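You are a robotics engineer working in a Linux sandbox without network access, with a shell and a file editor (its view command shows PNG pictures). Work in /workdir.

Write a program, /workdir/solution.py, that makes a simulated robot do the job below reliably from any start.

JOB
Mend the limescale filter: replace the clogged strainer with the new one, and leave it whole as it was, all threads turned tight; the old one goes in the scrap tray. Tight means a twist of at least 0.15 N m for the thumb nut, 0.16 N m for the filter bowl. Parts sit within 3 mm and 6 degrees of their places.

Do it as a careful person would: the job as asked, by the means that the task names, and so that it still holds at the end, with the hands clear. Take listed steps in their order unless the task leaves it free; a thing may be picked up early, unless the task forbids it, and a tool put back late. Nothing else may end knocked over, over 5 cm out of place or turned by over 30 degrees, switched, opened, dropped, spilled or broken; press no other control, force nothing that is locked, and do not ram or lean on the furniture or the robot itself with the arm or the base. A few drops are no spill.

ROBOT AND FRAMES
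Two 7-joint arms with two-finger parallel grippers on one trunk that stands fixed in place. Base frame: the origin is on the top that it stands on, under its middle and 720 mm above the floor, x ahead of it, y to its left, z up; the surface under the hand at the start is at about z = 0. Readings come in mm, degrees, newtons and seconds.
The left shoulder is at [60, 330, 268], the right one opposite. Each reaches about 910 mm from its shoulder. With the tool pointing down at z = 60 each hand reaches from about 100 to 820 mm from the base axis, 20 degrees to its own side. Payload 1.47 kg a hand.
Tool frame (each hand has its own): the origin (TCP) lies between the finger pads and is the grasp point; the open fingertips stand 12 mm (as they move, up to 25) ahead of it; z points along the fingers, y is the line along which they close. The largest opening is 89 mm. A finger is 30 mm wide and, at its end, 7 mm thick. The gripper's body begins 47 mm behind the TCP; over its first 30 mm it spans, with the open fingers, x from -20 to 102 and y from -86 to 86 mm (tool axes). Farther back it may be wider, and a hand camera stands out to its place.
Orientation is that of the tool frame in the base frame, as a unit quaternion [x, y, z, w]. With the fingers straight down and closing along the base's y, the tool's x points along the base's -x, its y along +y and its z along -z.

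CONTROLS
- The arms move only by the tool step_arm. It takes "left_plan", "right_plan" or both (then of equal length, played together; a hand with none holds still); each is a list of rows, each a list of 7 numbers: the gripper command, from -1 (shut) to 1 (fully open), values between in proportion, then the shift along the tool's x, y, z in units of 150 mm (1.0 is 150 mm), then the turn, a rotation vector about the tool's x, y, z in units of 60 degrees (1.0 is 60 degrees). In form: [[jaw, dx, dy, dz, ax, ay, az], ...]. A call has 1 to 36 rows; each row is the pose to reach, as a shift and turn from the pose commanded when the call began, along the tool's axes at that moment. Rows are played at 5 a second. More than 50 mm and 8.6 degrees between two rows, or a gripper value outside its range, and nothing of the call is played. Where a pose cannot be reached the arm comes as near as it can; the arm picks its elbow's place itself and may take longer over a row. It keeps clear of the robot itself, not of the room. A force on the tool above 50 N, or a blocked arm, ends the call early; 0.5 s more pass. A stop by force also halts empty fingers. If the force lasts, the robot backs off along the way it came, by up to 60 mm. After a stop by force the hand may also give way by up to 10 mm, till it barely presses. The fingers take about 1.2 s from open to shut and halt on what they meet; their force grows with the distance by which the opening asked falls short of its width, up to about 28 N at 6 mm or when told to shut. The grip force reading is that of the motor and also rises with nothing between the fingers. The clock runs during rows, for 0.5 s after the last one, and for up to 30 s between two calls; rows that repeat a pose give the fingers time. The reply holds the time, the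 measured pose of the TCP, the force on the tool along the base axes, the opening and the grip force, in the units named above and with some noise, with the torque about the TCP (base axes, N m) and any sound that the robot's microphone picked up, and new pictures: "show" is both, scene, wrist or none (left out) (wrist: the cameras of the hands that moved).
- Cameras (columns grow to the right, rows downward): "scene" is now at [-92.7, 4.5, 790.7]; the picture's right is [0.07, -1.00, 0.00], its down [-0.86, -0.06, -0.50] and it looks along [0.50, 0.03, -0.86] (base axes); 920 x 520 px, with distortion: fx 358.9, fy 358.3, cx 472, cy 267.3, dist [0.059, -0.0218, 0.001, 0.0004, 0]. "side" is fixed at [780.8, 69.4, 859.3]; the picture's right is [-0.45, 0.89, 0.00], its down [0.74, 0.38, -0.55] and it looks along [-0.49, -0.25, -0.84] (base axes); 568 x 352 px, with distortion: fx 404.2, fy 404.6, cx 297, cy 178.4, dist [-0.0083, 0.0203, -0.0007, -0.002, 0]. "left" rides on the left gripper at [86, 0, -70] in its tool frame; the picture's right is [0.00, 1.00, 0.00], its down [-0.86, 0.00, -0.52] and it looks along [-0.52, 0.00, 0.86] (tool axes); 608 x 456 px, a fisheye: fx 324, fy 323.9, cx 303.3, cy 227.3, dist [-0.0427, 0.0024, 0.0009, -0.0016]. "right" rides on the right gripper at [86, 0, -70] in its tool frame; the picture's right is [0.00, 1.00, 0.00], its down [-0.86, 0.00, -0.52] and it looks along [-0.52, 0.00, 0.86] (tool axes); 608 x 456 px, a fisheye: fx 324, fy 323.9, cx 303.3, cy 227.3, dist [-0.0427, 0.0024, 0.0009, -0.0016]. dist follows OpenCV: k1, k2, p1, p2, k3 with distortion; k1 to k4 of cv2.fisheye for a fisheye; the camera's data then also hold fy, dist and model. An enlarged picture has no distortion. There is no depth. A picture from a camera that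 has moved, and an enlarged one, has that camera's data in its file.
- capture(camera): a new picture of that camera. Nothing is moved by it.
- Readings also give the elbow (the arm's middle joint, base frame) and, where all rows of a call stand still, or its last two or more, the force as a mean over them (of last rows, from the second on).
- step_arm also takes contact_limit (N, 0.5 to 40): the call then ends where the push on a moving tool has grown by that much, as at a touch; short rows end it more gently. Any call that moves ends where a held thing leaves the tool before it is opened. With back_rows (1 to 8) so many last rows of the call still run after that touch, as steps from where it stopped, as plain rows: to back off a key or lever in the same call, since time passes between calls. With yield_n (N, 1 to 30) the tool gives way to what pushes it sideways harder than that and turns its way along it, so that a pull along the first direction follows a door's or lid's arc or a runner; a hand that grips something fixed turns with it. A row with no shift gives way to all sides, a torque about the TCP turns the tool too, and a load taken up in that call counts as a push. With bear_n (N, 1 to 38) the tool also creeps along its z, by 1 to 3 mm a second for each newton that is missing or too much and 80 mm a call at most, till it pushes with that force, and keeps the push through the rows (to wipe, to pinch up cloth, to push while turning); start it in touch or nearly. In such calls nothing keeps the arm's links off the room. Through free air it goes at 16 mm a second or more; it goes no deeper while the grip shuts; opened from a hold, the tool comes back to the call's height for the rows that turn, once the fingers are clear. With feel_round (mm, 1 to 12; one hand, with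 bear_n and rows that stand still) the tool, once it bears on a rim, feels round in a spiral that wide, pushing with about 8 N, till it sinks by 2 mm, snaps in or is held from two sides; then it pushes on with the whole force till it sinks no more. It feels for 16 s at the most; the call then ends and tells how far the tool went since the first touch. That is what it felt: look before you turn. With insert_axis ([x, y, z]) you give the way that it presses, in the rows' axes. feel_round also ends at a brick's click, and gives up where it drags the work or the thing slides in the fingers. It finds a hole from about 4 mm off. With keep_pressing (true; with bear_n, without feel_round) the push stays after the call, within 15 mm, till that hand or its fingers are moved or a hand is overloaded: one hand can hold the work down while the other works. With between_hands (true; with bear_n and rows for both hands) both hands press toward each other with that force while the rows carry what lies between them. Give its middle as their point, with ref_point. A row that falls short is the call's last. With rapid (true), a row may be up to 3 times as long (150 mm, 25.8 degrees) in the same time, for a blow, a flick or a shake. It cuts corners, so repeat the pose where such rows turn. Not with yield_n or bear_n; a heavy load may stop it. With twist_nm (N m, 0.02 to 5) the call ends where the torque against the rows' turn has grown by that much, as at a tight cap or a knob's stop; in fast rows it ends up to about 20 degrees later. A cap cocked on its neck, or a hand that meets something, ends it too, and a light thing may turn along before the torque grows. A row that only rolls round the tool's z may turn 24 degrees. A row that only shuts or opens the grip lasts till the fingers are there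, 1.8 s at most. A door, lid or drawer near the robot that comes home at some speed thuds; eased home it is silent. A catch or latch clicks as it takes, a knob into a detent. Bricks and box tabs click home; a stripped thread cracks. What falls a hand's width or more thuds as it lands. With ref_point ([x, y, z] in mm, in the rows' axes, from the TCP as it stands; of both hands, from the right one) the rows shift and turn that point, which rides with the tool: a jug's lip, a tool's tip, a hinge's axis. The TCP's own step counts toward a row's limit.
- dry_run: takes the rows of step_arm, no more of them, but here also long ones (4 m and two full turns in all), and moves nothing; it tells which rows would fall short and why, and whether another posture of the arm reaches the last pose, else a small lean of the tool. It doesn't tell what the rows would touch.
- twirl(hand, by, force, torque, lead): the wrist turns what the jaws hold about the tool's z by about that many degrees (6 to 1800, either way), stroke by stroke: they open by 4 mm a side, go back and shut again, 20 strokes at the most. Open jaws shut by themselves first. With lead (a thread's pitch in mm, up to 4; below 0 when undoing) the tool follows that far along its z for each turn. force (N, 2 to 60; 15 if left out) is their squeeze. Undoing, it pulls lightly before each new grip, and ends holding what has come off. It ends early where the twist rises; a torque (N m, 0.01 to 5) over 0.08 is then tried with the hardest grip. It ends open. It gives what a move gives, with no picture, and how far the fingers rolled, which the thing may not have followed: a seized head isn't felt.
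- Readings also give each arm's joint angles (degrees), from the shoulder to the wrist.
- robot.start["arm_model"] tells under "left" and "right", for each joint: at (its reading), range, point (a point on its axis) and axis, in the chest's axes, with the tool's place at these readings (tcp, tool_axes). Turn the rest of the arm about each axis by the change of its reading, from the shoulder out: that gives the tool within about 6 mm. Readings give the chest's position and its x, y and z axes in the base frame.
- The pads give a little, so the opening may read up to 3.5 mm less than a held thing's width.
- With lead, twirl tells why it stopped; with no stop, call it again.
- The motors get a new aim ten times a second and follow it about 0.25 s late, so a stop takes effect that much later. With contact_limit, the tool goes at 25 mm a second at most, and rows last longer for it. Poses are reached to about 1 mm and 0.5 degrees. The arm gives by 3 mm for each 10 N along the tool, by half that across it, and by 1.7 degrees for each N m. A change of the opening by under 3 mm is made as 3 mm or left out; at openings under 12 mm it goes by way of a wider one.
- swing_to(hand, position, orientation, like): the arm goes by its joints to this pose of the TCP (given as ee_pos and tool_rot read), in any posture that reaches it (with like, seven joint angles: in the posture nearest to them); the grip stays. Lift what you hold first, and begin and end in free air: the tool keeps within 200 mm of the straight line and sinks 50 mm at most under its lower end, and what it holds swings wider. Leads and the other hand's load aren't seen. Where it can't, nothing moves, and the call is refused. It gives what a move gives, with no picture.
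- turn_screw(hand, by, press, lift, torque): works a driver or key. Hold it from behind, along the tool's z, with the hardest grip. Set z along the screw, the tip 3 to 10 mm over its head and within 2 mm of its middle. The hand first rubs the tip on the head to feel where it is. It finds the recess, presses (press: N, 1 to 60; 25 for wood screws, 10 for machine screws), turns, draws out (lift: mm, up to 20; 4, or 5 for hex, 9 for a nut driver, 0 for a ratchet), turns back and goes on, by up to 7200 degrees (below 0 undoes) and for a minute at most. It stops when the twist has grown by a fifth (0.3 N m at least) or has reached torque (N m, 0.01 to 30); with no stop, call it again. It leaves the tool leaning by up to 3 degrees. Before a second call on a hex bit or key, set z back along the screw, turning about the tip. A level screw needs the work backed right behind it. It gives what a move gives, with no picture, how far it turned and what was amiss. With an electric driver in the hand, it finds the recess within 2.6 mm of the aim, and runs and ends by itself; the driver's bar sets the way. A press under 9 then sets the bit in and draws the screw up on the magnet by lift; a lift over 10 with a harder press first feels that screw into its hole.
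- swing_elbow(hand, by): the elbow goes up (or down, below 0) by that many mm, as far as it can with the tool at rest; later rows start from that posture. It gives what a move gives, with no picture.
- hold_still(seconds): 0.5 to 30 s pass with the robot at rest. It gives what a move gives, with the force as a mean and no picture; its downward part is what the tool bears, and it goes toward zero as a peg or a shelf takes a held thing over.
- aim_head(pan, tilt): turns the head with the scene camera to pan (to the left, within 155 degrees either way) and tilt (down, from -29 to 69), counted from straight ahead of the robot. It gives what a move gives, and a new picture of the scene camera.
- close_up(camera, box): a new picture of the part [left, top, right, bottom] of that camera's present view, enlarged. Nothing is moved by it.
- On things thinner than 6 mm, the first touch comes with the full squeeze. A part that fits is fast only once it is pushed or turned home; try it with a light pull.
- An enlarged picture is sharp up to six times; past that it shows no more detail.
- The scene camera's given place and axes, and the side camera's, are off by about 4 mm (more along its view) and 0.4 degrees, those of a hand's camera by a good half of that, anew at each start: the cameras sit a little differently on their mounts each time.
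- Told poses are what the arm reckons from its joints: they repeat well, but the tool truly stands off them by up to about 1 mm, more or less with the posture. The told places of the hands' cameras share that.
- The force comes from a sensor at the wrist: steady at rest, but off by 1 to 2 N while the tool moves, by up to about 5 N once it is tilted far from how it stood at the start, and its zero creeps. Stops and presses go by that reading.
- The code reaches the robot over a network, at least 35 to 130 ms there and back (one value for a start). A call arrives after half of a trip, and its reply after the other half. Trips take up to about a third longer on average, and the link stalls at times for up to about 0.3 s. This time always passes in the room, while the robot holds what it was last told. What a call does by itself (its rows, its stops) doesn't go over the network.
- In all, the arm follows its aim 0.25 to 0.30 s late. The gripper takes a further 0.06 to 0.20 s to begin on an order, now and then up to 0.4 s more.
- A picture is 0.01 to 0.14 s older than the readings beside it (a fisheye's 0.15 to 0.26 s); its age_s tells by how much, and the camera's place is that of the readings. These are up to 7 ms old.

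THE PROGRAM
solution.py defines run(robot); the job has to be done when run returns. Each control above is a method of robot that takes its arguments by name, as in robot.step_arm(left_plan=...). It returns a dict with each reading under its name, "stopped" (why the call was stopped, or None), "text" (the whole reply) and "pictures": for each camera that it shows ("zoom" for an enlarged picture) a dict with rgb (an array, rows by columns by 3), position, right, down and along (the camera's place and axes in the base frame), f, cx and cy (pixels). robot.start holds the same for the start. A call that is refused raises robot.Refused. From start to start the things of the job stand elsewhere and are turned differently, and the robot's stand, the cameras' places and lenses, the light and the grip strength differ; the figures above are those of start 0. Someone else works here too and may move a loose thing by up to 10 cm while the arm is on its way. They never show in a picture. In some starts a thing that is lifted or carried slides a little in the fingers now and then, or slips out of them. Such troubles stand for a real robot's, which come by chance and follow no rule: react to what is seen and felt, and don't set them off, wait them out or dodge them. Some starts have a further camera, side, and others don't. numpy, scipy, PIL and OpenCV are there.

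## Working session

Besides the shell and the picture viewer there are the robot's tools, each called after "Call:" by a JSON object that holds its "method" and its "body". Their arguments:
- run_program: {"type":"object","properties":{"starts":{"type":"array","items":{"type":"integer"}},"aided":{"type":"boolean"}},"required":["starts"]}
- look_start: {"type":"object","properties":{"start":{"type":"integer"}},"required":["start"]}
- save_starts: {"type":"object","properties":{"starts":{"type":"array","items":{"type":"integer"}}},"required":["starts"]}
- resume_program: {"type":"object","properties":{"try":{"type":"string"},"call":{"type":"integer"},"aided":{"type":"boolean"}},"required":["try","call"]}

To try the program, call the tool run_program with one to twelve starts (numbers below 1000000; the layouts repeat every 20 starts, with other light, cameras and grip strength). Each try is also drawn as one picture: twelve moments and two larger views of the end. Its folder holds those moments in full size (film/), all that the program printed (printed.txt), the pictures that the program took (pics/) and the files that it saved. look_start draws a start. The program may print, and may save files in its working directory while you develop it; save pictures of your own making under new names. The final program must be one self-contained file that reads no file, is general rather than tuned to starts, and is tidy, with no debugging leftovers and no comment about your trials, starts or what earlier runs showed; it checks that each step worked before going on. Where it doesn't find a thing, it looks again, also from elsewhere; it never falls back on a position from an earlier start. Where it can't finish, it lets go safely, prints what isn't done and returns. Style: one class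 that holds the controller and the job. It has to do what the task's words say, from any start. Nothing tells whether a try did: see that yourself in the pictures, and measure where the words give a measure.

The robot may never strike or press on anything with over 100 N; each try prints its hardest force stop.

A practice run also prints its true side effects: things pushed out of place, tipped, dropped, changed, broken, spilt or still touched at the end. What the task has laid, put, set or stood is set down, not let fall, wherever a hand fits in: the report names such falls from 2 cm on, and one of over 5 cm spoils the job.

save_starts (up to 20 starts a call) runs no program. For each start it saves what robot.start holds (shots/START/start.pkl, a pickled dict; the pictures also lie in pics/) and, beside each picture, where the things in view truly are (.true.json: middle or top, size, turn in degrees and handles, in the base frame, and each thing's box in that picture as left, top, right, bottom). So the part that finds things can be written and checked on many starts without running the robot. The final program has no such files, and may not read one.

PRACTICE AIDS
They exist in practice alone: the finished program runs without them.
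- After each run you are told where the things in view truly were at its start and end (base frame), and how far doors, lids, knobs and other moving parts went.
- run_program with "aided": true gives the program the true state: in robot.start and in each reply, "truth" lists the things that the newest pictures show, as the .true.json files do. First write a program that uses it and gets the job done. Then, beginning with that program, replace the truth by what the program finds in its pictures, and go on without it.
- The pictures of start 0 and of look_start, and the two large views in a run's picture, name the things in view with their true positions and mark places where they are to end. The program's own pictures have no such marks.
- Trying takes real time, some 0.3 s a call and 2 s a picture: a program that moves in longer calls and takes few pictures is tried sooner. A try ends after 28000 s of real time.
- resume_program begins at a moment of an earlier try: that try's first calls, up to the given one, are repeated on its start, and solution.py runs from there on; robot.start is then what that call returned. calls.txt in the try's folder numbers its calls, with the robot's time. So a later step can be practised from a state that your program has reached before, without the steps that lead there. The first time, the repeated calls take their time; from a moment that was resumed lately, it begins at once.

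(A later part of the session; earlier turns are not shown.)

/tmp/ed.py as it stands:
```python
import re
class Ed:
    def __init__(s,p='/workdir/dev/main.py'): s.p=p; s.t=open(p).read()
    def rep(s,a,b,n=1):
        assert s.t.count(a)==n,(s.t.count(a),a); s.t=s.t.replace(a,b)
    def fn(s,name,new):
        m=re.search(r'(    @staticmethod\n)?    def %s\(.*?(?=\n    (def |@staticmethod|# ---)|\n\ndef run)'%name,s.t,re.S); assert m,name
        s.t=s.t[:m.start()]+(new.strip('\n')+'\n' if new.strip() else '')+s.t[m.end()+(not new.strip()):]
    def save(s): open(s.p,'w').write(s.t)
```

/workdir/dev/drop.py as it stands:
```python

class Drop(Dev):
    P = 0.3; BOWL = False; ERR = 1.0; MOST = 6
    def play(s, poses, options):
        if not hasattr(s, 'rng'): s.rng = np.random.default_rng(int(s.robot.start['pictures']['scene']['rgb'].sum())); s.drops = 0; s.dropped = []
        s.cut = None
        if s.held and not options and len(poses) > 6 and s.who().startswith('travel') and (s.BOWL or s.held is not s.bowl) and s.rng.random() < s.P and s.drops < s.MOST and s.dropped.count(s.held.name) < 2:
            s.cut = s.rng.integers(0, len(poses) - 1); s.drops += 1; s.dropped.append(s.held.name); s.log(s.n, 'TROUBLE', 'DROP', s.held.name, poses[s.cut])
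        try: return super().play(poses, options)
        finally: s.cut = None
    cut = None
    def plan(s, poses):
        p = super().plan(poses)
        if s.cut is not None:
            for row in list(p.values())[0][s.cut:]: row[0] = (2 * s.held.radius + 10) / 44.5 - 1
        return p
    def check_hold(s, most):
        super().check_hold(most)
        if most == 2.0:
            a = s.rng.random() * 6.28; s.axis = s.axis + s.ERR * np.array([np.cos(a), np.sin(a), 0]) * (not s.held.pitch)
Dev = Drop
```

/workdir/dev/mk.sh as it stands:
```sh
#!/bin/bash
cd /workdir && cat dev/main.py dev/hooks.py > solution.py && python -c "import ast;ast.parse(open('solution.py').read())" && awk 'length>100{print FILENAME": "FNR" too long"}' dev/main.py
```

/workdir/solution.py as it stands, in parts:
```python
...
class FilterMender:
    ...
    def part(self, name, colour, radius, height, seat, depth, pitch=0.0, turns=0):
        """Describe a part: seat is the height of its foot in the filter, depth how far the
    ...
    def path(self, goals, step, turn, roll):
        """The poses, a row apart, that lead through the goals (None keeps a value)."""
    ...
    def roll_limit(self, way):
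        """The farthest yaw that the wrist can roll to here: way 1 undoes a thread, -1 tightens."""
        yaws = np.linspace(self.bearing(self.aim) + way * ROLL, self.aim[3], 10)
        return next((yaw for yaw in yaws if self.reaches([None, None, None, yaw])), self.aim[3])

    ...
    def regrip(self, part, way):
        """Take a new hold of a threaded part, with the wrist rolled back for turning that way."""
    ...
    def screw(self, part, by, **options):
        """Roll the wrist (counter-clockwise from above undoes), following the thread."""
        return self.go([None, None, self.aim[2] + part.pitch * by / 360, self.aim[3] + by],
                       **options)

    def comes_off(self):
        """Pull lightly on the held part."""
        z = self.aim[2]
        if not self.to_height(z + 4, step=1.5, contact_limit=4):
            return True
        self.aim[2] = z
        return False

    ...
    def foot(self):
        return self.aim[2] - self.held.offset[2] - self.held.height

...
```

Call:
{"method": "resume_program", "body": {"try": "018_start103", "call": 372, "aided": true}}

```text
start 103: the program ran to its end; ended at 655 s after 76 calls; force stops 0; side effects: none; picture: runs/024_start103/film.png
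truly, at the start (base frame, mm): filter head middle [373.0, -113.0, 60.0], turned -32.0 degrees; new strainer middle [167.0, 43.0, 16.0], turned -31.0 degrees; spacer disc middle [373.0, -113.0, 60.0], turned -32.0 degrees; carbon cartridge middle [373.0, -113.0, 75.0], turned -32.0 degrees; softener cartridge middle [373.0, -113.0, 97.0], turned -32.0 degrees; thumb nut middle [373.0, -113.0, 114.0], turned -32.0 degrees; filter bowl middle [373.0, -113.0, 84.0], turned -32.0 degrees; clogged strainer middle [373.0, -113.0, 45.0], turned -32.0 degrees; filter scrap tray top [482.0, -275.0, 5.0], turned -45.0 degrees; limescale filter leaflet middle [513.0, 96.0, 133.0], turned -47.0 degrees; scrap tray middle [482.0, -275.0, 13.0], turned -45.0 degrees; wet flannel middle [939.0, -519.0, 55.0], its own corners [[1015.0, -416.0, 43.0], [950.0, -475.0, 43.0], [857.0, -644.0, 43.0], [1037.0, -552.0, 44.0]], 49% lying open
truly, at the end (base frame, mm): filter head middle [373.0, -113.0, 60.0], turned -32.0 degrees; new strainer middle [373.0, -112.0, 45.0], turned -70.0 degrees; spacer disc middle [373.0, -112.0, 60.0], turned -31.0 degrees; carbon cartridge middle [373.0, -112.0, 75.0], turned -32.0 degrees; softener cartridge middle [373.0, -112.0, 97.0], turned -17.0 degrees; thumb nut middle [373.0, -113.0, 114.0], turned 100.0 degrees; filter bowl middle [373.0, -113.0, 90.0], turned -6.0 degrees; clogged strainer middle [483.0, -273.0, 16.0], turned -59.0 degrees; filter scrap tray top [482.0, -275.0, 5.0], turned -45.0 degrees; limescale filter leaflet middle [513.0, 96.0, 133.0], turned -47.0 degrees; scrap tray middle [482.0, -275.0, 13.0], turned -45.0 degrees; spares tray middle [167.0, 43.0, 8.0], turned -31.0 degrees
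gripped [ 373.3 -112.6  161.8  -15.2    0.1] [0.3 0.5 0.5] 0.0 bowl 90.0 77.0 head -32.0
turn -10 False [ 373.3 -112.7  161.7  -25.3    0.1] [-0.1  0.2  0.4] 0.02 bowl 90.0 67.0 head -32.0
turn -20 False [ 373.1 -112.9  161.6  -45.3    0.1] [-0.1 -0.3  0.6] -0.01 bowl 90.0 47.0 head -32.0
turn -60 False [ 372.6 -113.1  161.3 -105.4    0.2] [-3.2 -0.9  1.4] 0.04 bowl 90.0 -13.0 head -32.0
turn 60 False [ 373.2 -112.9  161.6  -45.2    0.1] [-0.6  0.5  0.6] -0.02 bowl 90.0 47.0 head -32.0
turn 60 False [ 373.4 -112.7  161.8   14.8    0.2] [0.  0.1 0.6] 0.0 bowl 90.0 107.0 head -32.0
turn 60 False [ 372.8 -112.7  161.8   74.7    0.2] [-0.2  1.4  0.4] -0.01 bowl 90.0 167.0 head -32.0
True
gripped [ 373.1 -112.7  161.7  -15.1    0. ] [-0.1 -0.4  0.5] -0.01 bowl 90.0 168.0 head -32.0
pull False [ 373.2 -112.5  172.1  -15.1    0. ] [ 0.2 -0.1 -0.5] -0.01 bowl 100.0 168.0 head -32.0
True
gripped [ 372.9 -112.4  162.1  -15.1   -0.3] [ 0.  -0.1  0.8] 0.0 bowl 90.0 169.0 head -32.0
turn -10 False [ 372.9 -112.5  162.1  -25.4   -0.2] [ 0.4 -0.5  0.5] 0.01 bowl 90.0 158.0 head -32.0
turn -20 False [ 372.8 -112.6  162.   -45.2   -0.3] [0.1 0.2 0.1] -0.02 bowl 90.0 138.0 head -32.0
turn -60 False [ 372.5 -112.6  161.6 -105.5   -0.2] [-0.5 -2.5  1.2] 0.04 bowl 90.0 78.0 head -32.0
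turn 60 False [ 372.8 -112.5  162.   -45.2   -0.3] [ 0.1 -1.   0.4] -0.03 bowl 90.0 138.0 head -32.0
turn 60 False [ 373.  -112.4  162.1   14.8   -0.2] [-0.2  0.1  0.5] 0.0 bowl 90.0 -162.0 head -32.0
turn 60 False [ 372.9 -112.7  162.2   74.8   -0. ] [ 0.2 -0.1  0.6] 0.0 bowl 90.0 -102.0 head -32.0
True
gripped [ 372.6 -112.3  162.8  -15.1    0.1] [0.4 1.7 0.6] 0.03 bowl 90.0 -100.0 head -32.0
pull False [ 372.4 -113.2  172.8  -15.2    0.1] [ 0.  -0.1 -0.6] 0.0 bowl 100.0 -100.0 head -32.0
True
gripped [ 372.9 -112.5  162.2  -15.3    0.3] [0.3 0.5 0.3] 0.0 bowl 90.0 -96.0 head -32.0
turn -10 False [ 372.9 -112.6  162.2  -25.2    0.4] [1.1 0.5 0.4] 0.02 bowl 90.0 -106.0 head -32.0
turn -20 False [ 372.9 -112.8  162.1  -45.3    0.1] [0.  1.2 0.2] -0.02 bowl 90.0 -126.0 head -32.0
turn -60 False [ 372.5 -112.9  161.8 -105.3   -0. ] [-0.3  0.   0.1] -0.01 bowl 90.0 174.0 head -32.0
turn 60 False [ 372.8 -112.8  162.2  -45.3    0.1] [0.7 0.  0.8] 0.03 bowl 90.0 -126.0 head -32.0
turn 60 False [ 372.8 -112.6  162.3   14.8    0.1] [0.  0.1 1. ] 0.0 bowl 90.0 -66.0 head -32.0
turn 60 False [ 372.7 -112.6  162.3   74.7    0.2] [ 0.1 -0.1  0.9] -0.01 bowl 90.0 -6.0 head -32.0
True
```

```bash
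cd /workdir && cat > /tmp/e5.py <<'E'
import sys; sys.path.insert(0,'/tmp')
from ed import Ed
e=Ed()
e.fn('unscrew','''
    def unscrew(self, part):
        """Undo the held part until it comes off. Once it is loose, a jam is eased, not forced."""
        for stroke in range(2 * part.turns + 5):
            if self.comes_off():
                return
            if stroke:
                self.regrip(part, 1)
            loose = self.foot() > part.seat + 3
            if self.screw(part, self.roll_limit(1) - self.aim[3], twist_nm=0.4 if loose else 1.0):
                self.screw(part, -20, roll=7, twist_nm=0.2)
        raise RuntimeError(f'the {part.name} does not come off its thread')
''')
e.save()
E
python /tmp/e5.py && sed -i 's/BOWL = False/BOWL = True/' dev/drop.py && dev/mk.sh && cat dev/drop.py >> solution.py && python -c "import solution"
```

```text
(no output)
```

Call:
{"method": "run_program", "body": {"starts": [110,113,115,117], "aided": true}}

```text
start 110: the program crashed; ended at 200 s after 143 calls; force stops 0; side effects: none; picture: runs/025_start110/film.png
truly, at the start (base frame, mm): filter head middle [295.0, -76.0, 60.0], turned -68.0 degrees; new strainer middle [176.0, 53.0, 16.0], turned -47.0 degrees; spacer disc middle [295.0, -76.0, 60.0], turned -68.0 degrees; carbon cartridge middle [295.0, -76.0, 75.0], turned -68.0 degrees; softener cartridge middle [295.0, -76.0, 97.0], turned -68.0 degrees; thumb nut middle [295.0, -76.0, 114.0], turned -68.0 degrees; filter bowl middle [295.0, -76.0, 84.0], turned -68.0 degrees; clogged strainer middle [295.0, -76.0, 45.0], turned -68.0 degrees; filter scrap tray top [488.0, -267.0, 5.0], turned -45.0 degrees; limescale filter leaflet middle [508.0, 72.0, 133.0], turned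 -50.0 degrees; scrap tray middle [488.0, -267.0, 13.0], turned -45.0 degrees; spares tray middle [176.0, 53.0, 8.0], turned -47.0 degrees
truly, at the end (base frame, mm): filter head middle [295.0, -76.0, 60.0], turned -68.0 degrees; new strainer middle [176.0, 53.0, 16.0], turned -47.0 degrees; spacer disc middle [295.0, -76.0, 60.0], turned -68.0 degrees; carbon cartridge middle [295.0, -76.0, 75.0], turned -68.0 degrees; softener cartridge middle [295.0, -76.0, 97.0], turned -68.0 degrees; thumb nut middle [343.0, -90.0, 13.0], turned 155.0 degrees; filter bowl middle [315.0, -250.0, 58.0], turned 7.0 degrees; clogged strainer middle [295.0, -76.0, 45.0], turned -68.0 degrees; filter scrap tray top [488.0, -267.0, 5.0], turned -45.0 degrees; spares tray middle [176.0, 53.0, 8.0], turned -47.0 degrees; limescale filter leaflet middle [508.0, 72.0, 133.0], turned -50.0 degrees; scrap tray middle [488.0, -267.0, 13.0], turned -45.0 degrees
Trying again: the thumb nut slipped out of the fingers
Traceback (most recent call last):
  File "solution.py", line 1103, in run
    try: d.mend()
         ~~~~~~^^
  File "solution.py", line 1022, in mend
    self.attempt(*steps[0][1:])
    ~~~~~~~~~~~~^^^^^^^^^^^^^^^
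  File "solution.py", line 1098, in attempt
    r = super().attempt(run_step, *a)
  File "solution.py", line 1007, in attempt
    return step(*arguments)
  File "solution.py", line 1096, in run_step
    try: return step(*a)
                ~~~~^^^^
  File "solution.py", line 977, in lay_aside
    self.take(part)
    ~~~~~~~~~^^^^^^
  File "solution.py", line 835, in take
    top = self.search(part)
  File "solution.py", line 695, in search
    elif lying := self.spot_lying(picture, part, last):
                  ~~~~~~~~~~~~~~~^^^^^^^^^^^^^^^^^^^^^
  File "solution.py", line 726, in spot_lying
    fits.append(self.fit(close, part.profile, middle, (8, 12, 18), (18, 10), frame=frame))
                ~~~~~~~~^^^^^^^^^^^^^^^^^^^^^^^^^^^^^^^^^^^^^^^^^^^^^^^^^^^^^^^^^^^^^^^^^
TypeError: Dev.fit() takes 5 positional arguments but 6 were given

start 113: the program crashed; ended at 328 s after 212 calls; force stops 0; side effects: none; picture: runs/025_start113/film.png
truly, at the start (base frame, mm): filter head middle [215.0, 144.0, 60.0], turned -100.0 degrees; new strainer middle [297.0, 338.0, 16.0], turned -73.0 degrees; spacer disc middle [215.0, 144.0, 60.0], turned -100.0 degrees; carbon cartridge middle [215.0, 144.0, 75.0], turned -100.0 degrees; softener cartridge middle [215.0, 144.0, 97.0], turned -100.0 degrees; thumb nut middle [215.0, 144.0, 114.0], turned -100.0 degrees; filter bowl middle [215.0, 144.0, 84.0], turned -100.0 degrees; clogged strainer middle [215.0, 144.0, 45.0], turned -100.0 degrees; filter scrap tray top [328.0, -106.0, 5.0], turned -98.0 degrees; limescale filter leaflet middle [577.0, 164.0, 133.0], turned -90.0 degrees; spares tray middle [297.0, 338.0, 8.0], turned -73.0 degrees; scrap tray middle [328.0, -106.0, 13.0], turned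 -98.0 degrees
truly, at the end (base frame, mm): 
Trying again: the spacer disc slipped out of the fingers
Trying again: the spacer disc slipped out of the fingers
Traceback (most recent call last):
  File "solution.py", line 1103, in run
    try: d.mend()
         ~~~~~~^^
  File "solution.py", line 1022, in mend
    self.attempt(*steps[0][1:])
    ~~~~~~~~~~~~^^^^^^^^^^^^^^^
  File "solution.py", line 1098, in attempt
    r = super().attempt(run_step, *a)
  File "solution.py", line 1007, in attempt
    return step(*arguments)
  File "solution.py", line 1096, in run_step
    try: return step(*a)
                ~~~~^^^^
  File "solution.py", line 977, in lay_aside
    self.take(part)
    ~~~~~~~~~^^^^^^
  File "solution.py", line 835, in take
    top = self.search(part)
  File "solution.py", line 695, in search
    elif lying := self.spot_lying(picture, part, last):
                  ~~~~~~~~~~~~~~~^^^^^^^^^^^^^^^^^^^^^
  File "solution.py", line 726, in spot_lying
    fits.append(self.fit(close, part.profile, middle, (8, 12, 18), (18, 10), frame=frame))
                ~~~~~~~~^^^^^^^^^^^^^^^^^^^^^^^^^^^^^^^^^^^^^^^^^^^^^^^^^^^^^^^^^^^^^^^^^
TypeError: Dev.fit() takes 5 positional arguments but 6 were given

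start 115: the program crashed; ended at 396 s after 276 calls; force stops 0; side effects: none; picture: runs/025_start115/film.png
truly, at the start (base frame, mm): filter head middle [417.0, -71.0, 60.0], turned -74.0 degrees; new strainer middle [377.0, 204.0, 16.0], turned -88.0 degrees; spacer disc middle [417.0, -71.0, 60.0], turned -74.0 degrees; carbon cartridge middle [417.0, -71.0, 75.0], turned -74.0 degrees; softener cartridge middle [417.0, -71.0, 97.0], turned -74.0 degrees; thumb nut middle [417.0, -71.0, 114.0], turned -74.0 degrees; filter bowl middle [417.0, -71.0, 84.0], turned -74.0 degrees; clogged strainer middle [417.0, -71.0, 45.0], turned -74.0 degrees; filter scrap tray top [376.0, -242.0, 5.0], turned -86.0 degrees; limescale filter leaflet middle [617.0, -13.0, 133.0], turned -94.0 degrees; spares tray middle [377.0, 204.0, 8.0], turned -88.0 degrees; scrap tray middle [376.0, -242.0, 13.0], turned -86.0 degrees; wet flannel middle [497.0, -730.0, 55.0], its own corners [[623.0, -712.0, 43.0], [536.0, -708.0, 43.0], [350.0, -761.0, 43.0], [543.0, -824.0, 44.0]], 49% lying open
truly, at the end (base frame, mm): 
Trying again: the views of the knob disagree
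Trying again: the spacer disc slipped out of the fingers
Trying again: the new strainer slipped out of the fingers
Traceback (most recent call last):
  File "solution.py", line 1103, in run
    try: d.mend()
         ~~~~~~^^
  File "solution.py", line 1022, in mend
    self.attempt(*steps[0][1:])
    ~~~~~~~~~~~~^^^^^^^^^^^^^^^
  File "solution.py", line 1098, in attempt
    r = super().attempt(run_step, *a)
  File "solution.py", line 1007, in attempt
    return step(*arguments)
  File "solution.py", line 1096, in run_step
    try: return step(*a)
                ~~~~^^^^
  File "solution.py", line 993, in refit
    self.take(part)
    ~~~~~~~~~^^^^^^
  File "solution.py", line 835, in take
    top = self.search(part)
  File "solution.py", line 695, in search
    elif lying := self.spot_lying(picture, part, last):
                  ~~~~~~~~~~~~~~~^^^^^^^^^^^^^^^^^^^^^
  File "solution.py", line 726, in spot_lying
    fits.append(self.fit(close, part.profile, middle, (8, 12, 18), (18, 10), frame=frame))
                ~~~~~~~~^^^^^^^^^^^^^^^^^^^^^^^^^^^^^^^^^^^^^^^^^^^^^^^^^^^^^^^^^^^^^^^^^
TypeError: Dev.fit() takes 5 positional arguments but 6 were given

start 117: the program crashed; ended at 273 s after 188 calls; force stops 0; side effects: none; picture: runs/025_start117/film.png
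truly, at the start (base frame, mm): filter head middle [406.0, -50.0, 60.0], turned -97.0 degrees; new strainer middle [354.0, 178.0, 16.0], turned -102.0 degrees; spacer disc middle [406.0, -50.0, 60.0], turned -97.0 degrees; carbon cartridge middle [406.0, -50.0, 75.0], turned -97.0 degrees; softener cartridge middle [406.0, -50.0, 97.0], turned -97.0 degrees; thumb nut middle [406.0, -50.0, 114.0], turned -97.0 degrees; filter bowl middle [406.0, -50.0, 84.0], turned -97.0 degrees; clogged strainer middle [406.0, -50.0, 45.0], turned -97.0 degrees; filter scrap tray top [360.0, -227.0, 5.0], turned -86.0 degrees; spares tray middle [354.0, 178.0, 8.0], turned -102.0 degrees; limescale filter leaflet middle [635.0, -20.0, 133.0], turned -91.0 degrees; scrap tray middle [360.0, -227.0, 13.0], turned -86.0 degrees
truly, at the end (base frame, mm): filter head middle [405.0, -50.0, 60.0], turned -94.0 degrees; new strainer middle [354.0, 178.0, 16.0], turned -102.0 degrees; spacer disc middle [405.0, -50.0, 60.0], turned -94.0 degrees; carbon cartridge middle [405.0, -50.0, 75.0], turned -94.0 degrees; softener cartridge middle [364.0, 91.0, 21.0], turned -72.0 degrees; thumb nut middle [441.0, 75.0, 6.0], turned 122.0 degrees; filter bowl middle [236.0, -91.0, 58.0], turned -67.0 degrees; clogged strainer middle [405.0, -50.0, 45.0], turned -94.0 degrees; filter scrap tray top [360.0, -227.0, 5.0], turned -86.0 degrees; limescale filter leaflet middle [635.0, -20.0, 133.0], turned -91.0 degrees; scrap tray middle [360.0, -227.0, 13.0], turned -86.0 degrees; spares tray middle [354.0, 178.0, 8.0], turned -102.0 degrees
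Trying again: the filter bowl slipped out of the fingers
Trying again: the softener cartridge slipped out of the fingers
Traceback (most recent call last):
  File "solution.py", line 1103, in run
    try: d.mend()
         ~~~~~~^^
  File "solution.py", line 1022, in mend
    self.attempt(*steps[0][1:])
    ~~~~~~~~~~~~^^^^^^^^^^^^^^^
  File "solution.py", line 1098, in attempt
    r = super().attempt(run_step, *a)
  File "solution.py", line 1007, in attempt
    return step(*arguments)
  File "solution.py", line 1096, in run_step
    try: return step(*a)
                ~~~~^^^^
  File "solution.py", line 977, in lay_aside
    self.take(part)
    ~~~~~~~~~^^^^^^
  File "solution.py", line 835, in take
    top = self.search(part)
  File "solution.py", line 695, in search
    elif lying := self.spot_lying(picture, part, last):
                  ~~~~~~~~~~~~~~~^^^^^^^^^^^^^^^^^^^^^
  File "solution.py", line 726, in spot_lying
    fits.append(self.fit(close, part.profile, middle, (8, 12, 18), (18, 10), frame=frame))
                ~~~~~~~~^^^^^^^^^^^^^^^^^^^^^^^^^^^^^^^^^^^^^^^^^^^^^^^^^^^^^^^^^^^^^^^^^
TypeError: Dev.fit() takes 5 positional arguments but 6 were given
```

```bash
cd /workdir && wc -l dev/main.py && sed -n 1,520p dev/main.py
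```

```text
1039 dev/main.py
"""Mend the limescale filter: swap its clogged strainer for the new one and close it up tight.

Lengths are in mm and angles in degrees. A hand pose is [x, y, z, yaw, lean]: yaw is the
direction of the tool's x (the camera's side), lean its tilt about the line the fingers close on.
"""
from types import SimpleNamespace

import cv2
import numpy as np
from scipy.optimize import differential_evolution, least_squares
from scipy.spatial.transform import Rotation

SIDES = {'left': 1, 'right': -1}
FLIP = np.diag([1.0, -1.0, -1.0])
REACH = (235.0, 700.0)      # from the shoulder, with the fingers straight down
ROLL = 150.0                # the wrist's roll, either way from its middle
GIVE = 0.3                  # of the arm along the tool, for each newton
ROD_TOP = 120.0
LOWEST_ON_ROD = 74.8        # TCP height at which the palm just clears the rod
TRAVEL_Z = 190.0
PARK_Z = 430.0
TUCKED = [125, 33, -170, 113, 0, 100, 0]    # the left arm with its shoulder housing turned away
TRAY_FLOOR = 5.0
CELL = 5.0                  # of the map of the table
MAP_MIDDLE, MAP_HALF = np.array([350.0, 0.0]), 650.0
EDGE_BINS = 12
TRIES = 6

# How a thing looks from afar: rows of (colour class, height, inner radius, outer radius).
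FILTER_LOOK = (('pale', 142, 0, 14), ('edge', 142, 15, 21), ('other', 98, 0, 24),
               ('black', 5, 38, 50), ('wood', 0, 86, 94), ('wood', 0, 94, 102))
HEAD_LOOK = (('warm', 26, 26, 32), ('other', 5, 38, 50), ('wood', 0, 86, 94), ('wood', 0, 94, 102))
SCRAP_LOOK = (('red', 22, 0, 60), ('red', 22, 52, 62), ('wood', 10, 90, 102))
SPARES_LOOK = (('hole', 27, 0, 4), ('white', 27, 9, 19), ('plain', 27, 12, 17),
               ('pale', 14, 30, 55), ('plain', 10, 30, 44), ('wood', 8, 70, 80),
               ('wood', 8, 80, 90))


class FilterMender:
    """The controller of the robot and the job it does. A step that fails raises RuntimeError."""

    def __init__(self, robot):
        self.robot = robot
        self.state = dict(robot.start)
        self.hand = 'right'
        self.aim = self.command = None      # the wanted pose; (position, axes) last commanded
        self.opening = 89.0
        self.lens = None                    # the hand camera in the tool's frame, as told
        self.mount = np.zeros(6)            # its true shift and turn from there
        self.scale = 1.0                    # how much larger than told its lens shows things
        self.axis = self.scrap = self.spares = None
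        self.cells = self.grid(MAP_MIDDLE, MAP_HALF, CELL)
        self.bare = self.grid([250, 0], 200, 10).reshape(-1, 3)
        self.margin = None                  # of each cell from the edge of the open table
        self.tried_spots, self.failed_poses = [], []
        self.held = None
        self.bowl = self.part('filter bowl', 'pale', 18.1, 116.3, 26, 10, pitch=2.0, turns=3)
        self.nut = self.part('thumb nut', 'green', 14.55, 12, 108, 10.5, pitch=1.25, turns=6)
        self.softener = self.part('softener cartridge', 'blue', 21.5, 22, 86, 16)
        self.carbon = self.part('carbon cartridge', 'black', 21.5, 22, 64, 16)
        self.spacer = self.part('spacer disc', 'yellow', 22.25, 8, 56, 6.5)
        self.old = self.part('clogged strainer', 'warm', 21.5, 22, 34, 14)
        self.new = self.part('new strainer', 'white', 21.5, 22, 34, 10)
        self.parts = [self.bowl, self.nut, self.softener, self.carbon, self.spacer,
                      self.old, self.new]

    # ------------------------------------------------------------------ shapes

    def part(self, name, colour, radius, height, seat, depth, pitch=0.0, turns=0):
        """Describe a part: seat is the height of its foot in the filter, depth how far the
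        fingertips reach below its top, and place where its foot is, if it stands loose.

        Outline and look show it from above, profile and side_look as it lies on its side.
        """
        look = [(colour, height, 8, radius - 2), ('hole', height, 0, 5),
                ('edge', height, radius - 2, radius + 1), ('lit', height, radius + 8, radius + 14)]
        side_look = [(colour, radius, 0, 12), ('other', radius, 0, 12), ('wood', radius, 34, 42)]
        girth, drums = radius, [(radius, 0, height)]
        if height > 100:
            outline = [self.lobes(radius - 1, 0), self.lobes(radius, -1, 108)]
            look = [(colour, height, 0, 16), ('edge', height, 16, 19), ('other', 80, 0, 26),
                    ('other', 8, 0, 28), ('wood', 0, 38, 48)]
            side_look = [('cool', 30, 0, 24), ('cool', 30, 24, 44)]
            girth, drums = 30.0, [(29.5, 0, 10), (28.5, 10, 96), (radius, 102, height)]
        elif pitch:
            outline = [self.lobes(radius - 0.6, 0), self.lobes(radius, -0.6, 108),
                       self.ring(4.7, 0, count=16)]
        else:
            outline = [self.ring(radius - 0.6, 0), self.ring(radius, -0.6, 125, 32),
                       self.ring(6.15, 0, count=20), self.ring(-5.55, -0.6, 120, 12)]
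        profile = [piece - [0, 0, height / 2] for r, low, high in drums for piece in (
            self.flanks(r, low, high), self.ring(r, low, 70, 10), self.ring(r, high, 70, 10))]
        return SimpleNamespace(
            name=name, colour=colour, radius=radius, height=height, seat=seat, depth=depth,
            pitch=pitch, turns=turns, girth=girth, outline=np.concatenate(outline), look=look,
            profile=np.concatenate(profile), side_look=side_look, place=None, offset=None, tilt=0.0)

    @staticmethod
    def ring(radius, z, reach=180, count=48):
        """Short pieces of a level circle, within reach degrees of the side facing the camera."""
        angle = np.radians((np.arange(count)[:, None] + 0.5) * 2 * reach / count - reach + [-1, 1])
        return np.stack([radius * np.cos(angle), radius * np.sin(angle), z + 0 * angle], -1)

    @staticmethod
    def lobes(radius, z, reach=180):
        """Short pieces of the outline of a ten-lobed grip: each flute's floor and rising side."""
        angle = np.radians(np.arange(-reach, reach, 36)[:, None] + np.linspace(0, 18, 5))
        radius = radius * np.array([0.92, 0.917, 0.92, 0.957, 1])
        line = np.stack([radius * np.cos(angle), radius * np.sin(angle), z + 0 * angle], -1)
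        return np.stack([line[:, :-1], line[:, 1:]], 2).reshape(-1, 2, 3)

    @staticmethod
    def flanks(radius, low, high, count=6):
        """Short pieces of the two sides of an upright cylinder."""
        z = np.linspace(low, high, count + 1)
        return np.array([[[0, side * radius, z[i]], [0, side * radius, z[i + 1]]]
                         for i in range(count) for side in (1, -1)])

    @staticmethod
    def grid(middle, half, step):
        ticks = np.arange(-half, half + step / 2, step)
        x, y = np.meshgrid(middle[0] + ticks, middle[1] + ticks, indexing='ij')
        return np.dstack([x, y, 0 * x])

    @staticmethod
    def apart(a, b):
        """Level distance between points."""
        return np.linalg.norm(np.asarray(a)[..., :2] - np.asarray(b)[..., :2], axis=-1)

    @staticmethod
    def attitude(yaw, lean=0.0):
        return Rotation.from_euler('ZY', [yaw, -lean], degrees=True).as_matrix() @ FLIP

    @staticmethod
    def fingertip(gap):
        """How far the fingertips stand ahead of the TCP: they swing on 55 mm links."""
        return np.sqrt(55 ** 2 - (gap / 2 - 9.035) ** 2) - 30.04

    # ------------------------------------------------------------------ moving

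    def call(self, control, **arguments):
        reply = getattr(self.robot, control)(**arguments)
        self.state.update(reply)
        return reply

    def read(self, name):
        return np.array(self.state[f'{self.hand}_{name}'], float)

    def tool_axes(self):
        return Rotation.from_quat(self.read('tool_rot')).as_matrix()

    def shoulder(self, hand):
        point = self.robot.start['arm_model'][hand]['point'][1]
        return self.state['chest position'] + point @ np.array(self.state['chest axes'])

    def bearing(self, point):
        """The yaw at which the wrist is in the middle of its roll over this point."""
        x, y = np.asarray(point)[:2] - self.shoulder(self.hand)[:2]
        return np.degrees(np.arctan2(y, x))

    def roll(self, pose):
        return pose[3] - self.bearing(pose)

    def idle_hand(self):
        return 'left' if self.hand == 'right' else 'right'

    def measured_pose(self):
        position, axes = self.read('ee_pos'), self.tool_axes()
        wrist = self.bearing(position) + self.read('joint angles')[6] * SIDES[self.hand]
        yaw = np.degrees(np.arctan2(axes[0, 1], -axes[1, 1]))
        lean = np.degrees(np.arctan2(axes[2, 0], -axes[2, 2]))
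        return np.array([*position, wrist + (yaw - wrist + 180) % 360 - 180, lean])

    def use(self, hand):
        self.hand = hand
        self.aim = self.measured_pose()
        self.command = (self.read('ee_pos'), self.tool_axes())

    def path(self, goals, step, turn, roll):
        """The poses, a row apart, that lead through the goals (None keeps a value)."""
        path = [self.aim]
        for goal in goals:
            start, end = path[-1], path[-1].copy()
            for index, value in enumerate(goal):
                end[index] = end[index] if value is None else value
            shift, angle = np.linalg.norm((end - start)[:3]), np.linalg.norm((end - start)[3:])
            only_rolls = shift < 2 and max(abs(start[4]), abs(end[4])) < 0.01
            rows = max(shift / step, angle / (roll if only_rolls else min(roll, turn)), 1)
            path += list(np.linspace(start, end, int(np.ceil(rows)) + 1)[1:])
        return path[1:]

    def plan(self, poses):
        """The poses as rows, counted from the pose that the arm was last told."""
        origin, axes = self.command
        rows, last = [], np.zeros(3)
        for pose in poses:
            turn = Rotation.from_matrix(axes.T @ self.attitude(*pose[3:])).as_rotvec(degrees=True)
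            if np.linalg.norm(turn - last) > 180:
                turn -= 360 * turn / np.linalg.norm(turn)
            last = turn
            shift = (pose[:3] - origin) @ axes
            rows.append(np.r_[self.opening / 44.5 - 1, shift / 150, turn / 60].tolist())
        return {f'{self.hand}_plan': rows}

    def reaches(self, *goals):
        reply = self.robot.dry_run(**self.plan(self.path(goals, 100, 40, 40)))
        return 'fall short' not in reply['text']

    def go(self, *goals, step=40.0, roll=23.5, rest=0, **options):
        """Move through the goals; return why the move stopped, if it did."""
        poses = self.path(goals, step, 8.0, roll)
        poses += poses[-1:] * rest
        for first in range(0, len(poses), 36):
            stopped = self.play(poses[first:first + 36], options)
            if stopped:
                return stopped
        if rest:
            self.trim()
        return None

    def play(self, poses, options):
        """Play the poses in one call, and keep track of what the arm was last told."""
        stopped = self.call('step_arm', **self.plan(poses), **options)['stopped']
        measured, aim = self.measured_pose(), poses[-1].copy()
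        if stopped:
            line = np.linspace([self.aim, *poses[:-1]], poses, 100).reshape(-1, 5)
            aim = line[np.linalg.norm(line - measured, axis=1).argmin()]
        if 'bear_n' in options:
            aim[2] = measured[2]
        miss = np.abs(measured - aim).max()
        give = [0, 0, 0 if stopped else GIVE * options.get('bear_n', 0)]
        self.aim, self.command = aim, (aim[:3] - give, self.attitude(*aim[3:]))
        if miss > 4:
            self.use(self.hand)
        if self.held and not self.grips(self.held):
            raise RuntimeError(f'the {self.held.name} slipped out of the fingers')
        if not options if stopped else miss > 12:
            raise RuntimeError(stopped or 'the arm fell short of its pose')
        return stopped

    def trim(self):
        """At rest in free air, let the readings correct the reckoned command by half."""
        origin, axes = self.command
        error = Rotation.from_matrix(axes.T @ self.tool_axes()).as_rotvec()
        self.command = ((origin + self.read('ee_pos')) / 2,
                        axes @ Rotation.from_rotvec(error / 2).as_matrix())

    def to_height(self, z, **options):
        return self.go([None, None, z], **options)

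    def set_jaws(self, opening):
        self.opening = opening
        self.go([])

    def grips(self, part):
        return abs(self.read('finger_gap') - (2 * part.radius - 0.8)) < 3

    def safe_height(self):
        """The height at which the hand, and all that hangs from it, clears the work."""
        hanging = self.held.offset[2] + self.held.height if self.held else 0
        return max(TRAVEL_Z, ROD_TOP + 14 + hanging)

    def route(self, pose):
        """Rise to a safe height, cross over, and come down.

        The wrist does a long roll at the end of the crossing that is farther from the idle arm.
        """
        z = max(self.safe_height(), pose[2])
        up, over = [*self.aim[:2], max(z, self.aim[2]), self.aim[3], 0], [*pose[:2], z, pose[3], 0]
        roll = self.roll(over) - self.roll(up)
        if abs(roll) < 70:
            return [up[:3], [*over[:4], pose[4]], pose]
        idle = self.shoulder(self.idle_hand())
        if self.apart(up, idle) > self.apart(over, idle):
            return [up[:3], up, [*up[:3], up[3] + roll], [*over[:4], pose[4]], pose]
        return [up[:3], [*over[:3], over[3] - roll, 0], over, [*over[:4], pose[4]], pose]

    def travel(self, pose, rest=1):
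        """Go to the pose by a safe route, feeling the way down once among the things."""
        clear = self.safe_height() - 20
        low = pose[2] < clear
        self.go(*self.route([*pose[:2], max(pose[2], clear), *pose[3:]]), rest=0 if low else rest)
        if low and self.go(pose, step=5, rest=rest, contact_limit=6):
            raise RuntimeError('something is in the way of the hand')

    def roll_limit(self, way):
        """The farthest yaw that the wrist can roll to here: way 1 undoes a thread, -1 tightens."""
        yaws = np.linspace(self.bearing(self.aim) + way * ROLL, self.aim[3], 10)
        return next((yaw for yaw in yaws if self.reaches([None, None, None, yaw])), self.aim[3])

    def park(self, hand, swing, posture=None):
        """Put an empty hand up beside its shoulder, out of the head camera's view."""
        self.use(hand)
        shoulder, yaw = self.shoulder(hand), swing * SIDES[hand]
        if self.aim[2] < PARK_Z - 20:
            span = min(self.apart(self.aim, shoulder), 540)
            self.go([*(shoulder + self.attitude(self.bearing(self.aim))[:, 0] * span)[:2], PARK_Z])
        position = [*(shoulder + self.attitude(yaw)[:, 0] * 280)[:2].tolist(), PARK_Z]
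        try:
            self.call('swing_to', hand=hand, position=position,
                      orientation=Rotation.from_matrix(self.attitude(yaw)).as_quat().tolist(),
                      like=posture or [-swing, -30, 0, 110, 0, 100, 0])
        except self.robot.Refused:
            self.travel([*position, yaw, 0])

    # ------------------------------------------------------------------ pictures

    @staticmethod
    def project(picture, points):
        axes = np.array([picture['right'], picture['down'], picture['along']])
        seen = (np.asarray(points, float) - picture['position']) @ axes.T
        xy = seen[..., :2] / np.maximum(seen[..., 2:], 1.0)
        k = picture.get('dist')
        if k is not None:
            r = np.linalg.norm(xy, axis=-1, keepdims=True) + 1e-9
            if picture.get('model') == 'fisheye':
                xy = xy * np.arctan(r) / r * np.polyval([*k[::-1], 1], np.arctan(r) ** 2)
            else:
                xy = xy * np.polyval([k[4], k[1], k[0], 1], np.minimum(r * r, 2.5))
        return xy * [picture['f'], picture.get('fy', picture['f'])] + [picture['cx'], picture['cy']]

    def sample(self, picture, image, points):
        """The image's values where the points appear; zero outside of it."""
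        column, row = np.moveaxis(np.rint(self.project(picture, points)).astype(int), -1, 0)
        inside = (column >= 0) & (column < image.shape[1]) & (row >= 0) & (row < image.shape[0])
        return image[row * inside, column * inside] * inside

    @staticmethod
    def remount(picture, axes, mount):
        """The picture with its camera shifted and turned on the tool whose axes are given."""
        turn = axes @ Rotation.from_rotvec(mount[3:6], degrees=True).as_matrix() @ axes.T
        moved = {key: turn @ picture[key] for key in ('right', 'down', 'along')}
        return {**picture, **moved, 'position': picture['position'] + axes @ mount[:3]}

    def wide_view(self):
        picture = self.call('capture', camera=self.hand)['pictures'][self.hand]
        axes = self.tool_axes()
        self.lens = {**picture, **{key: picture[key] @ axes for key in ('right', 'down', 'along')},
                     'position': (picture['position'] - self.read('ee_pos')) @ axes}
        return self.remount(picture, axes, self.mount)

    def close_view(self, point, half):
        """An enlarged picture of what lies within half of the point."""
        axes = self.tool_axes()
        point = (point - self.read('ee_pos')) @ axes
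        half = self.lens['f'] * half / np.linalg.norm(point - self.lens['position'])
        size = np.array(self.lens['rgb'].shape[1::-1])
        half = min(half, size.min() / 2)
        middle = np.clip(self.project(self.lens, point), half, size - half)
        box = np.r_[middle - half, middle + half].astype(int).tolist()
        picture = self.call('close_up', camera=self.hand, box=box)['pictures']['zoom']
        return self.remount(picture, axes, self.mount)

    def colours(self, picture):
        """Masks of the colour classes, judged against the table's wood in the same picture."""
        if 'colours' in picture:
            return picture['colours']
        logs = np.log(cv2.GaussianBlur(picture['rgb'].astype(np.float32), (0, 0), 0.8) + 8)
        red, light, blue = np.moveaxis(logs, -1, 0)
        hue = np.degrees(np.arctan2(light - blue, red - light))
        chroma = np.hypot(light - blue, red - light)
        table = np.array([self.sample(picture, image, self.bare) for image in (hue, chroma, light)])
        table = table[:, (np.abs(table[0] - 60) < 30) & (table[1] > 0.25) & (table[2] > 4)]
        wood = np.median(table, axis=1) if table.size else (60, 0.55, 5)
        off, rich, bright = hue - wood[0], chroma / wood[1], light - wood[2]
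        woody = ((np.abs(off + 2) < 14) & (bright > -1.5) & (rich < 1.7)
                 & (rich > 0.74 - np.clip(bright, 0, 0.16)))
        steps = cv2.morphologyEx(logs, cv2.MORPH_GRADIENT, np.ones((3, 3))).max(-1)
        pits = cv2.morphologyEx(light, cv2.MORPH_BLACKHAT, np.ones((31, 31)))
        black = (bright < -0.35) & ~woody & (rich < 0.9)
        picture['colours'] = dict(
            wood=woody, other=~woody, black=black, lit=~black,
            edge=steps > 0.1, plain=steps < 0.2, hole=pits > 0.35,
            red=(np.abs(hue) < 25) & (chroma > 0.45),
            yellow=(off > 9) & (off < 50) & (rich > 1.05),
            green=(np.abs(hue - 145) < 45) & (chroma > 0.12),
            blue=(hue < -90) & (chroma > 0.2),
            warm=(np.abs(off - 5) < 30) & (rich > 0.5),
            cool=((red - light < wood[1] * np.cos(np.radians(wood[0])) - 0.21)
                  & (rich < 0.62) & (bright > -0.6)),
            pale=(rich < 0.62) & (bright > -0.5),
            white=(rich < 0.55) & (bright > -0.6))
        return picture['colours']

    def locate(self, picture, look, middle, half, step=2.0):
        """The places within half of the middle that best match a look, as (score, place)."""
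        grid = self.grid(middle, half, step) + [0, 0, middle[2]]
        score = self.apart(grid, self.state['chest position']) > 110
        for colour, z, inner, outer in look:
            view = self.sample(picture, self.colours(picture)[colour], grid + [0, 0, z])
            radius = self.apart(self.grid([0, 0], step * np.ceil(outer / step), step), [0, 0])
            kernel = ((radius >= inner) & (radius <= outer)).astype(np.float32)
            share = cv2.filter2D(view.astype(np.float32), -1, kernel / kernel.sum())
            score = score * share
        found = []
        for _ in range(3):
            best = np.unravel_index(score.argmax(), score.shape)
            found.append((score[best], grid[best]))
            score = score * (self.apart(grid, grid[best]) > 30)
        return found

    @staticmethod
    def edge_gaps(picture):
        """For each direction, every pixel's distance from the nearest edge running that way."""
        if 'gaps' not in picture:
            smooth = cv2.GaussianBlur(picture['rgb'].astype(np.float32) * 8, (0, 0), 1.3)
            dx, dy = cv2.Sobel(smooth, -1, 1, 0), cv2.Sobel(smooth, -1, 0, 1)
            strongest = np.hypot(dx, dy).argmax(2)[..., None]
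            dx, dy = (np.take_along_axis(d, strongest, 2)[..., 0] for d in (dx, dy))
            grain = float(np.median(np.hypot(dx, dy)))
            edges = cv2.Canny(dx.astype(np.int16), dy.astype(np.int16), 1.8 * grain, 3.5 * grain,
                              L2gradient=True) > 0
            normal = np.arctan2(dy, dx)
            picture['gaps'] = np.array([cv2.distanceTransform(
                (~edges | (np.abs(np.cos(normal - way)) > 0.33)).astype(np.uint8), cv2.DIST_L2, 5)
                for way in np.arange(EDGE_BINS) * np.pi / EDGE_BINS])
        return picture['gaps']

    def fit(self, picture, outline, origin, shift, tilt=(0, 0), spin=0, size=0, frame=None):
        """Lay an outline on the picture's edges, searching the given spans round the origin.

        Spans are along and about the frame's axes (x to the camera and z up, if none is given).
        The result's match is the share of the outline that lies on an edge.
        """
        origin = np.asarray(origin, float)
        sight = picture['position'] - origin
        if frame is None:
            frame = Rotation.from_euler('z', np.arctan2(sight[1], sight[0])).as_matrix()
        gaps = self.edge_gaps(picture)

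        def misses(trials):
            turns = frame @ Rotation.from_euler('XYZ', trials[:, 3:6], degrees=True).as_matrix()
            turns = turns * (self.scale + trials[:, 6, None, None])
            points = outline.reshape(-1, 3) @ turns.transpose(0, 2, 1)
            pixels = self.project(picture, points + (origin + trials[:, :3] @ frame.T)[:, None])
            column, row = np.rint((pixels[:, ::2] + pixels[:, 1::2]) / 2).astype(int).T
            across, down = (pixels[:, 1::2] - pixels[:, ::2]).T
            way = np.rint(np.arctan2(down, across) * EDGE_BINS / np.pi).astype(int) % EDGE_BINS
            inside = (column >= 0) & (column < gaps.shape[2]) & (row >= 0) & (row < gaps.shape[1])
            gap = np.where(inside, gaps[way, row * inside, column * inside], 99)
            return np.minimum(gap, 99) * np.linalg.norm(sight) / picture['f']

        def cost(trials):
            square = misses(trials.T * spans) ** 2
            return -(1 / (1 + square / 0.06) + 1 / (1 + square / 1.5)).mean(0)

        spans = np.array([*shift, *tilt, spin, size], float)
        best = spans * differential_evolution(
            cost, [(-1, 1)] * 7, init=np.random.default_rng(0).uniform(-1, 1, (150, 7)),
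            maxiter=70, tol=2e-3, recombination=0.9, vectorized=True, updating='deferred',
            polish=False, seed=0).x
        up = frame @ Rotation.from_euler('XY', best[3:5], degrees=True).apply([0, 0, 1])
        return SimpleNamespace(point=origin + frame @ best[:3], tilt=best[3:5], up=up,
                               size=self.scale + best[6], match=(misses(best[None]) < 0.35).mean())

    def fit_part(self, picture, part, top, shift, **spans):
        """Find the part's top face near the given point; None if it isn't there."""
        found = self.fit(picture, part.outline, top, shift, spin=20 * bool(part.pitch), **spans)
        return found if found.match > 0.45 else None

    def has_colour(self, picture, part, top):
        """Whether the top face, or the wall below it where that glares, has the part's colour."""
        face = top + self.ring(part.radius * 0.7, 0)[:, 0]
        wall = top + self.ring(part.radius, -5)[:, 0]
        wall = wall[self.apart(wall, picture['position']) < self.apart(top, picture['position'])]
        mask = self.colours(picture)[part.colour]
        return any(self.sample(picture, mask, points).sum() > 0.3 * len(points)
                   for points in (face, wall))

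    # ------------------------------------------------------------------ the table

    def survey(self):
        """Find the filter and both trays, map the open table and choose the arm to work with."""
        looks = dict(axis=FILTER_LOOK, scrap=SCRAP_LOOK, spares=SPARES_LOOK)
        wood = np.zeros(self.cells.shape[:2], bool)
        for swing, pan in ((45, 0), (85, 25), (70, -25)):
            for hand in SIDES:
                self.park(hand, swing)
            pictures = [self.call('aim_head', pan=pan, tilt=62)['pictures']['scene']]
            wood |= self.sample(pictures[0], self.colours(pictures[0])['wood'], self.cells)
            if pan and 'side' in self.robot.start['pictures']:
                pictures.append(self.call('capture', camera='side')['pictures']['side'])
            for name, look in list(looks.items()):
                score, place = max((self.locate(picture, look, [*MAP_MIDDLE, 0], 480, 3.0)[0]
                                    for picture in pictures), key=lambda found: found[0])
                if score > 0.3:
                    setattr(self, name, place)
                    del looks[name]
            if not looks:
                self.map_table(wood, pictures[0]['position'])
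                self.choose_arm()
                self.new.place = self.spares + [0, 0, TRAY_FLOOR]
                return
        raise RuntimeError('the filter and both trays are not all in sight')

    def choose_arm(self):
        """Work with the arm that keeps farther from the ends of its reach; tuck the other away."""
        spans = {hand: self.apart([self.axis, self.scrap, self.spares], self.shoulder(hand))
                 for hand in SIDES}
        strain = {hand: max(np.maximum(REACH[0] - span, span - REACH[1]) + [60, 0, 0])
                  for hand, span in spans.items()}
        hand = min(strain, key=strain.get)
        if hand == 'right' and min(spans['left']) < 280:
            self.park('left', 45, TUCKED)
        self.use(hand)

    def map_table(self, wood, eye):
        """Measure each cell's distance from the edge of the open table, negative beyond it."""
        self.bare = self.cells[wood & (self.apart(self.cells, self.axis) < 400)]
        behind = self.axis + (self.axis - eye) * 150 / (eye[2] - 150)
        for middle, radius in ((self.axis, 90), (self.scrap, 98), (self.spares, 88),
                               ((self.axis + behind) / 2, 48), (behind, 36)):
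            wood = wood | (self.apart(self.cells, middle) < radius)
        table = cv2.morphologyEx(wood.astype(np.uint8), cv2.MORPH_CLOSE, np.ones((3, 3)))
        table = cv2.morphologyEx(table, cv2.MORPH_OPEN,
                                 cv2.getStructuringElement(cv2.MORPH_ELLIPSE, (23, 23)))
        self.margin = CELL * (cv2.distanceTransform(table, cv2.DIST_L2, 5)
                              - cv2.distanceTransform(1 - table, cv2.DIST_L2, 5))

    def loose_parts(self, but):
```

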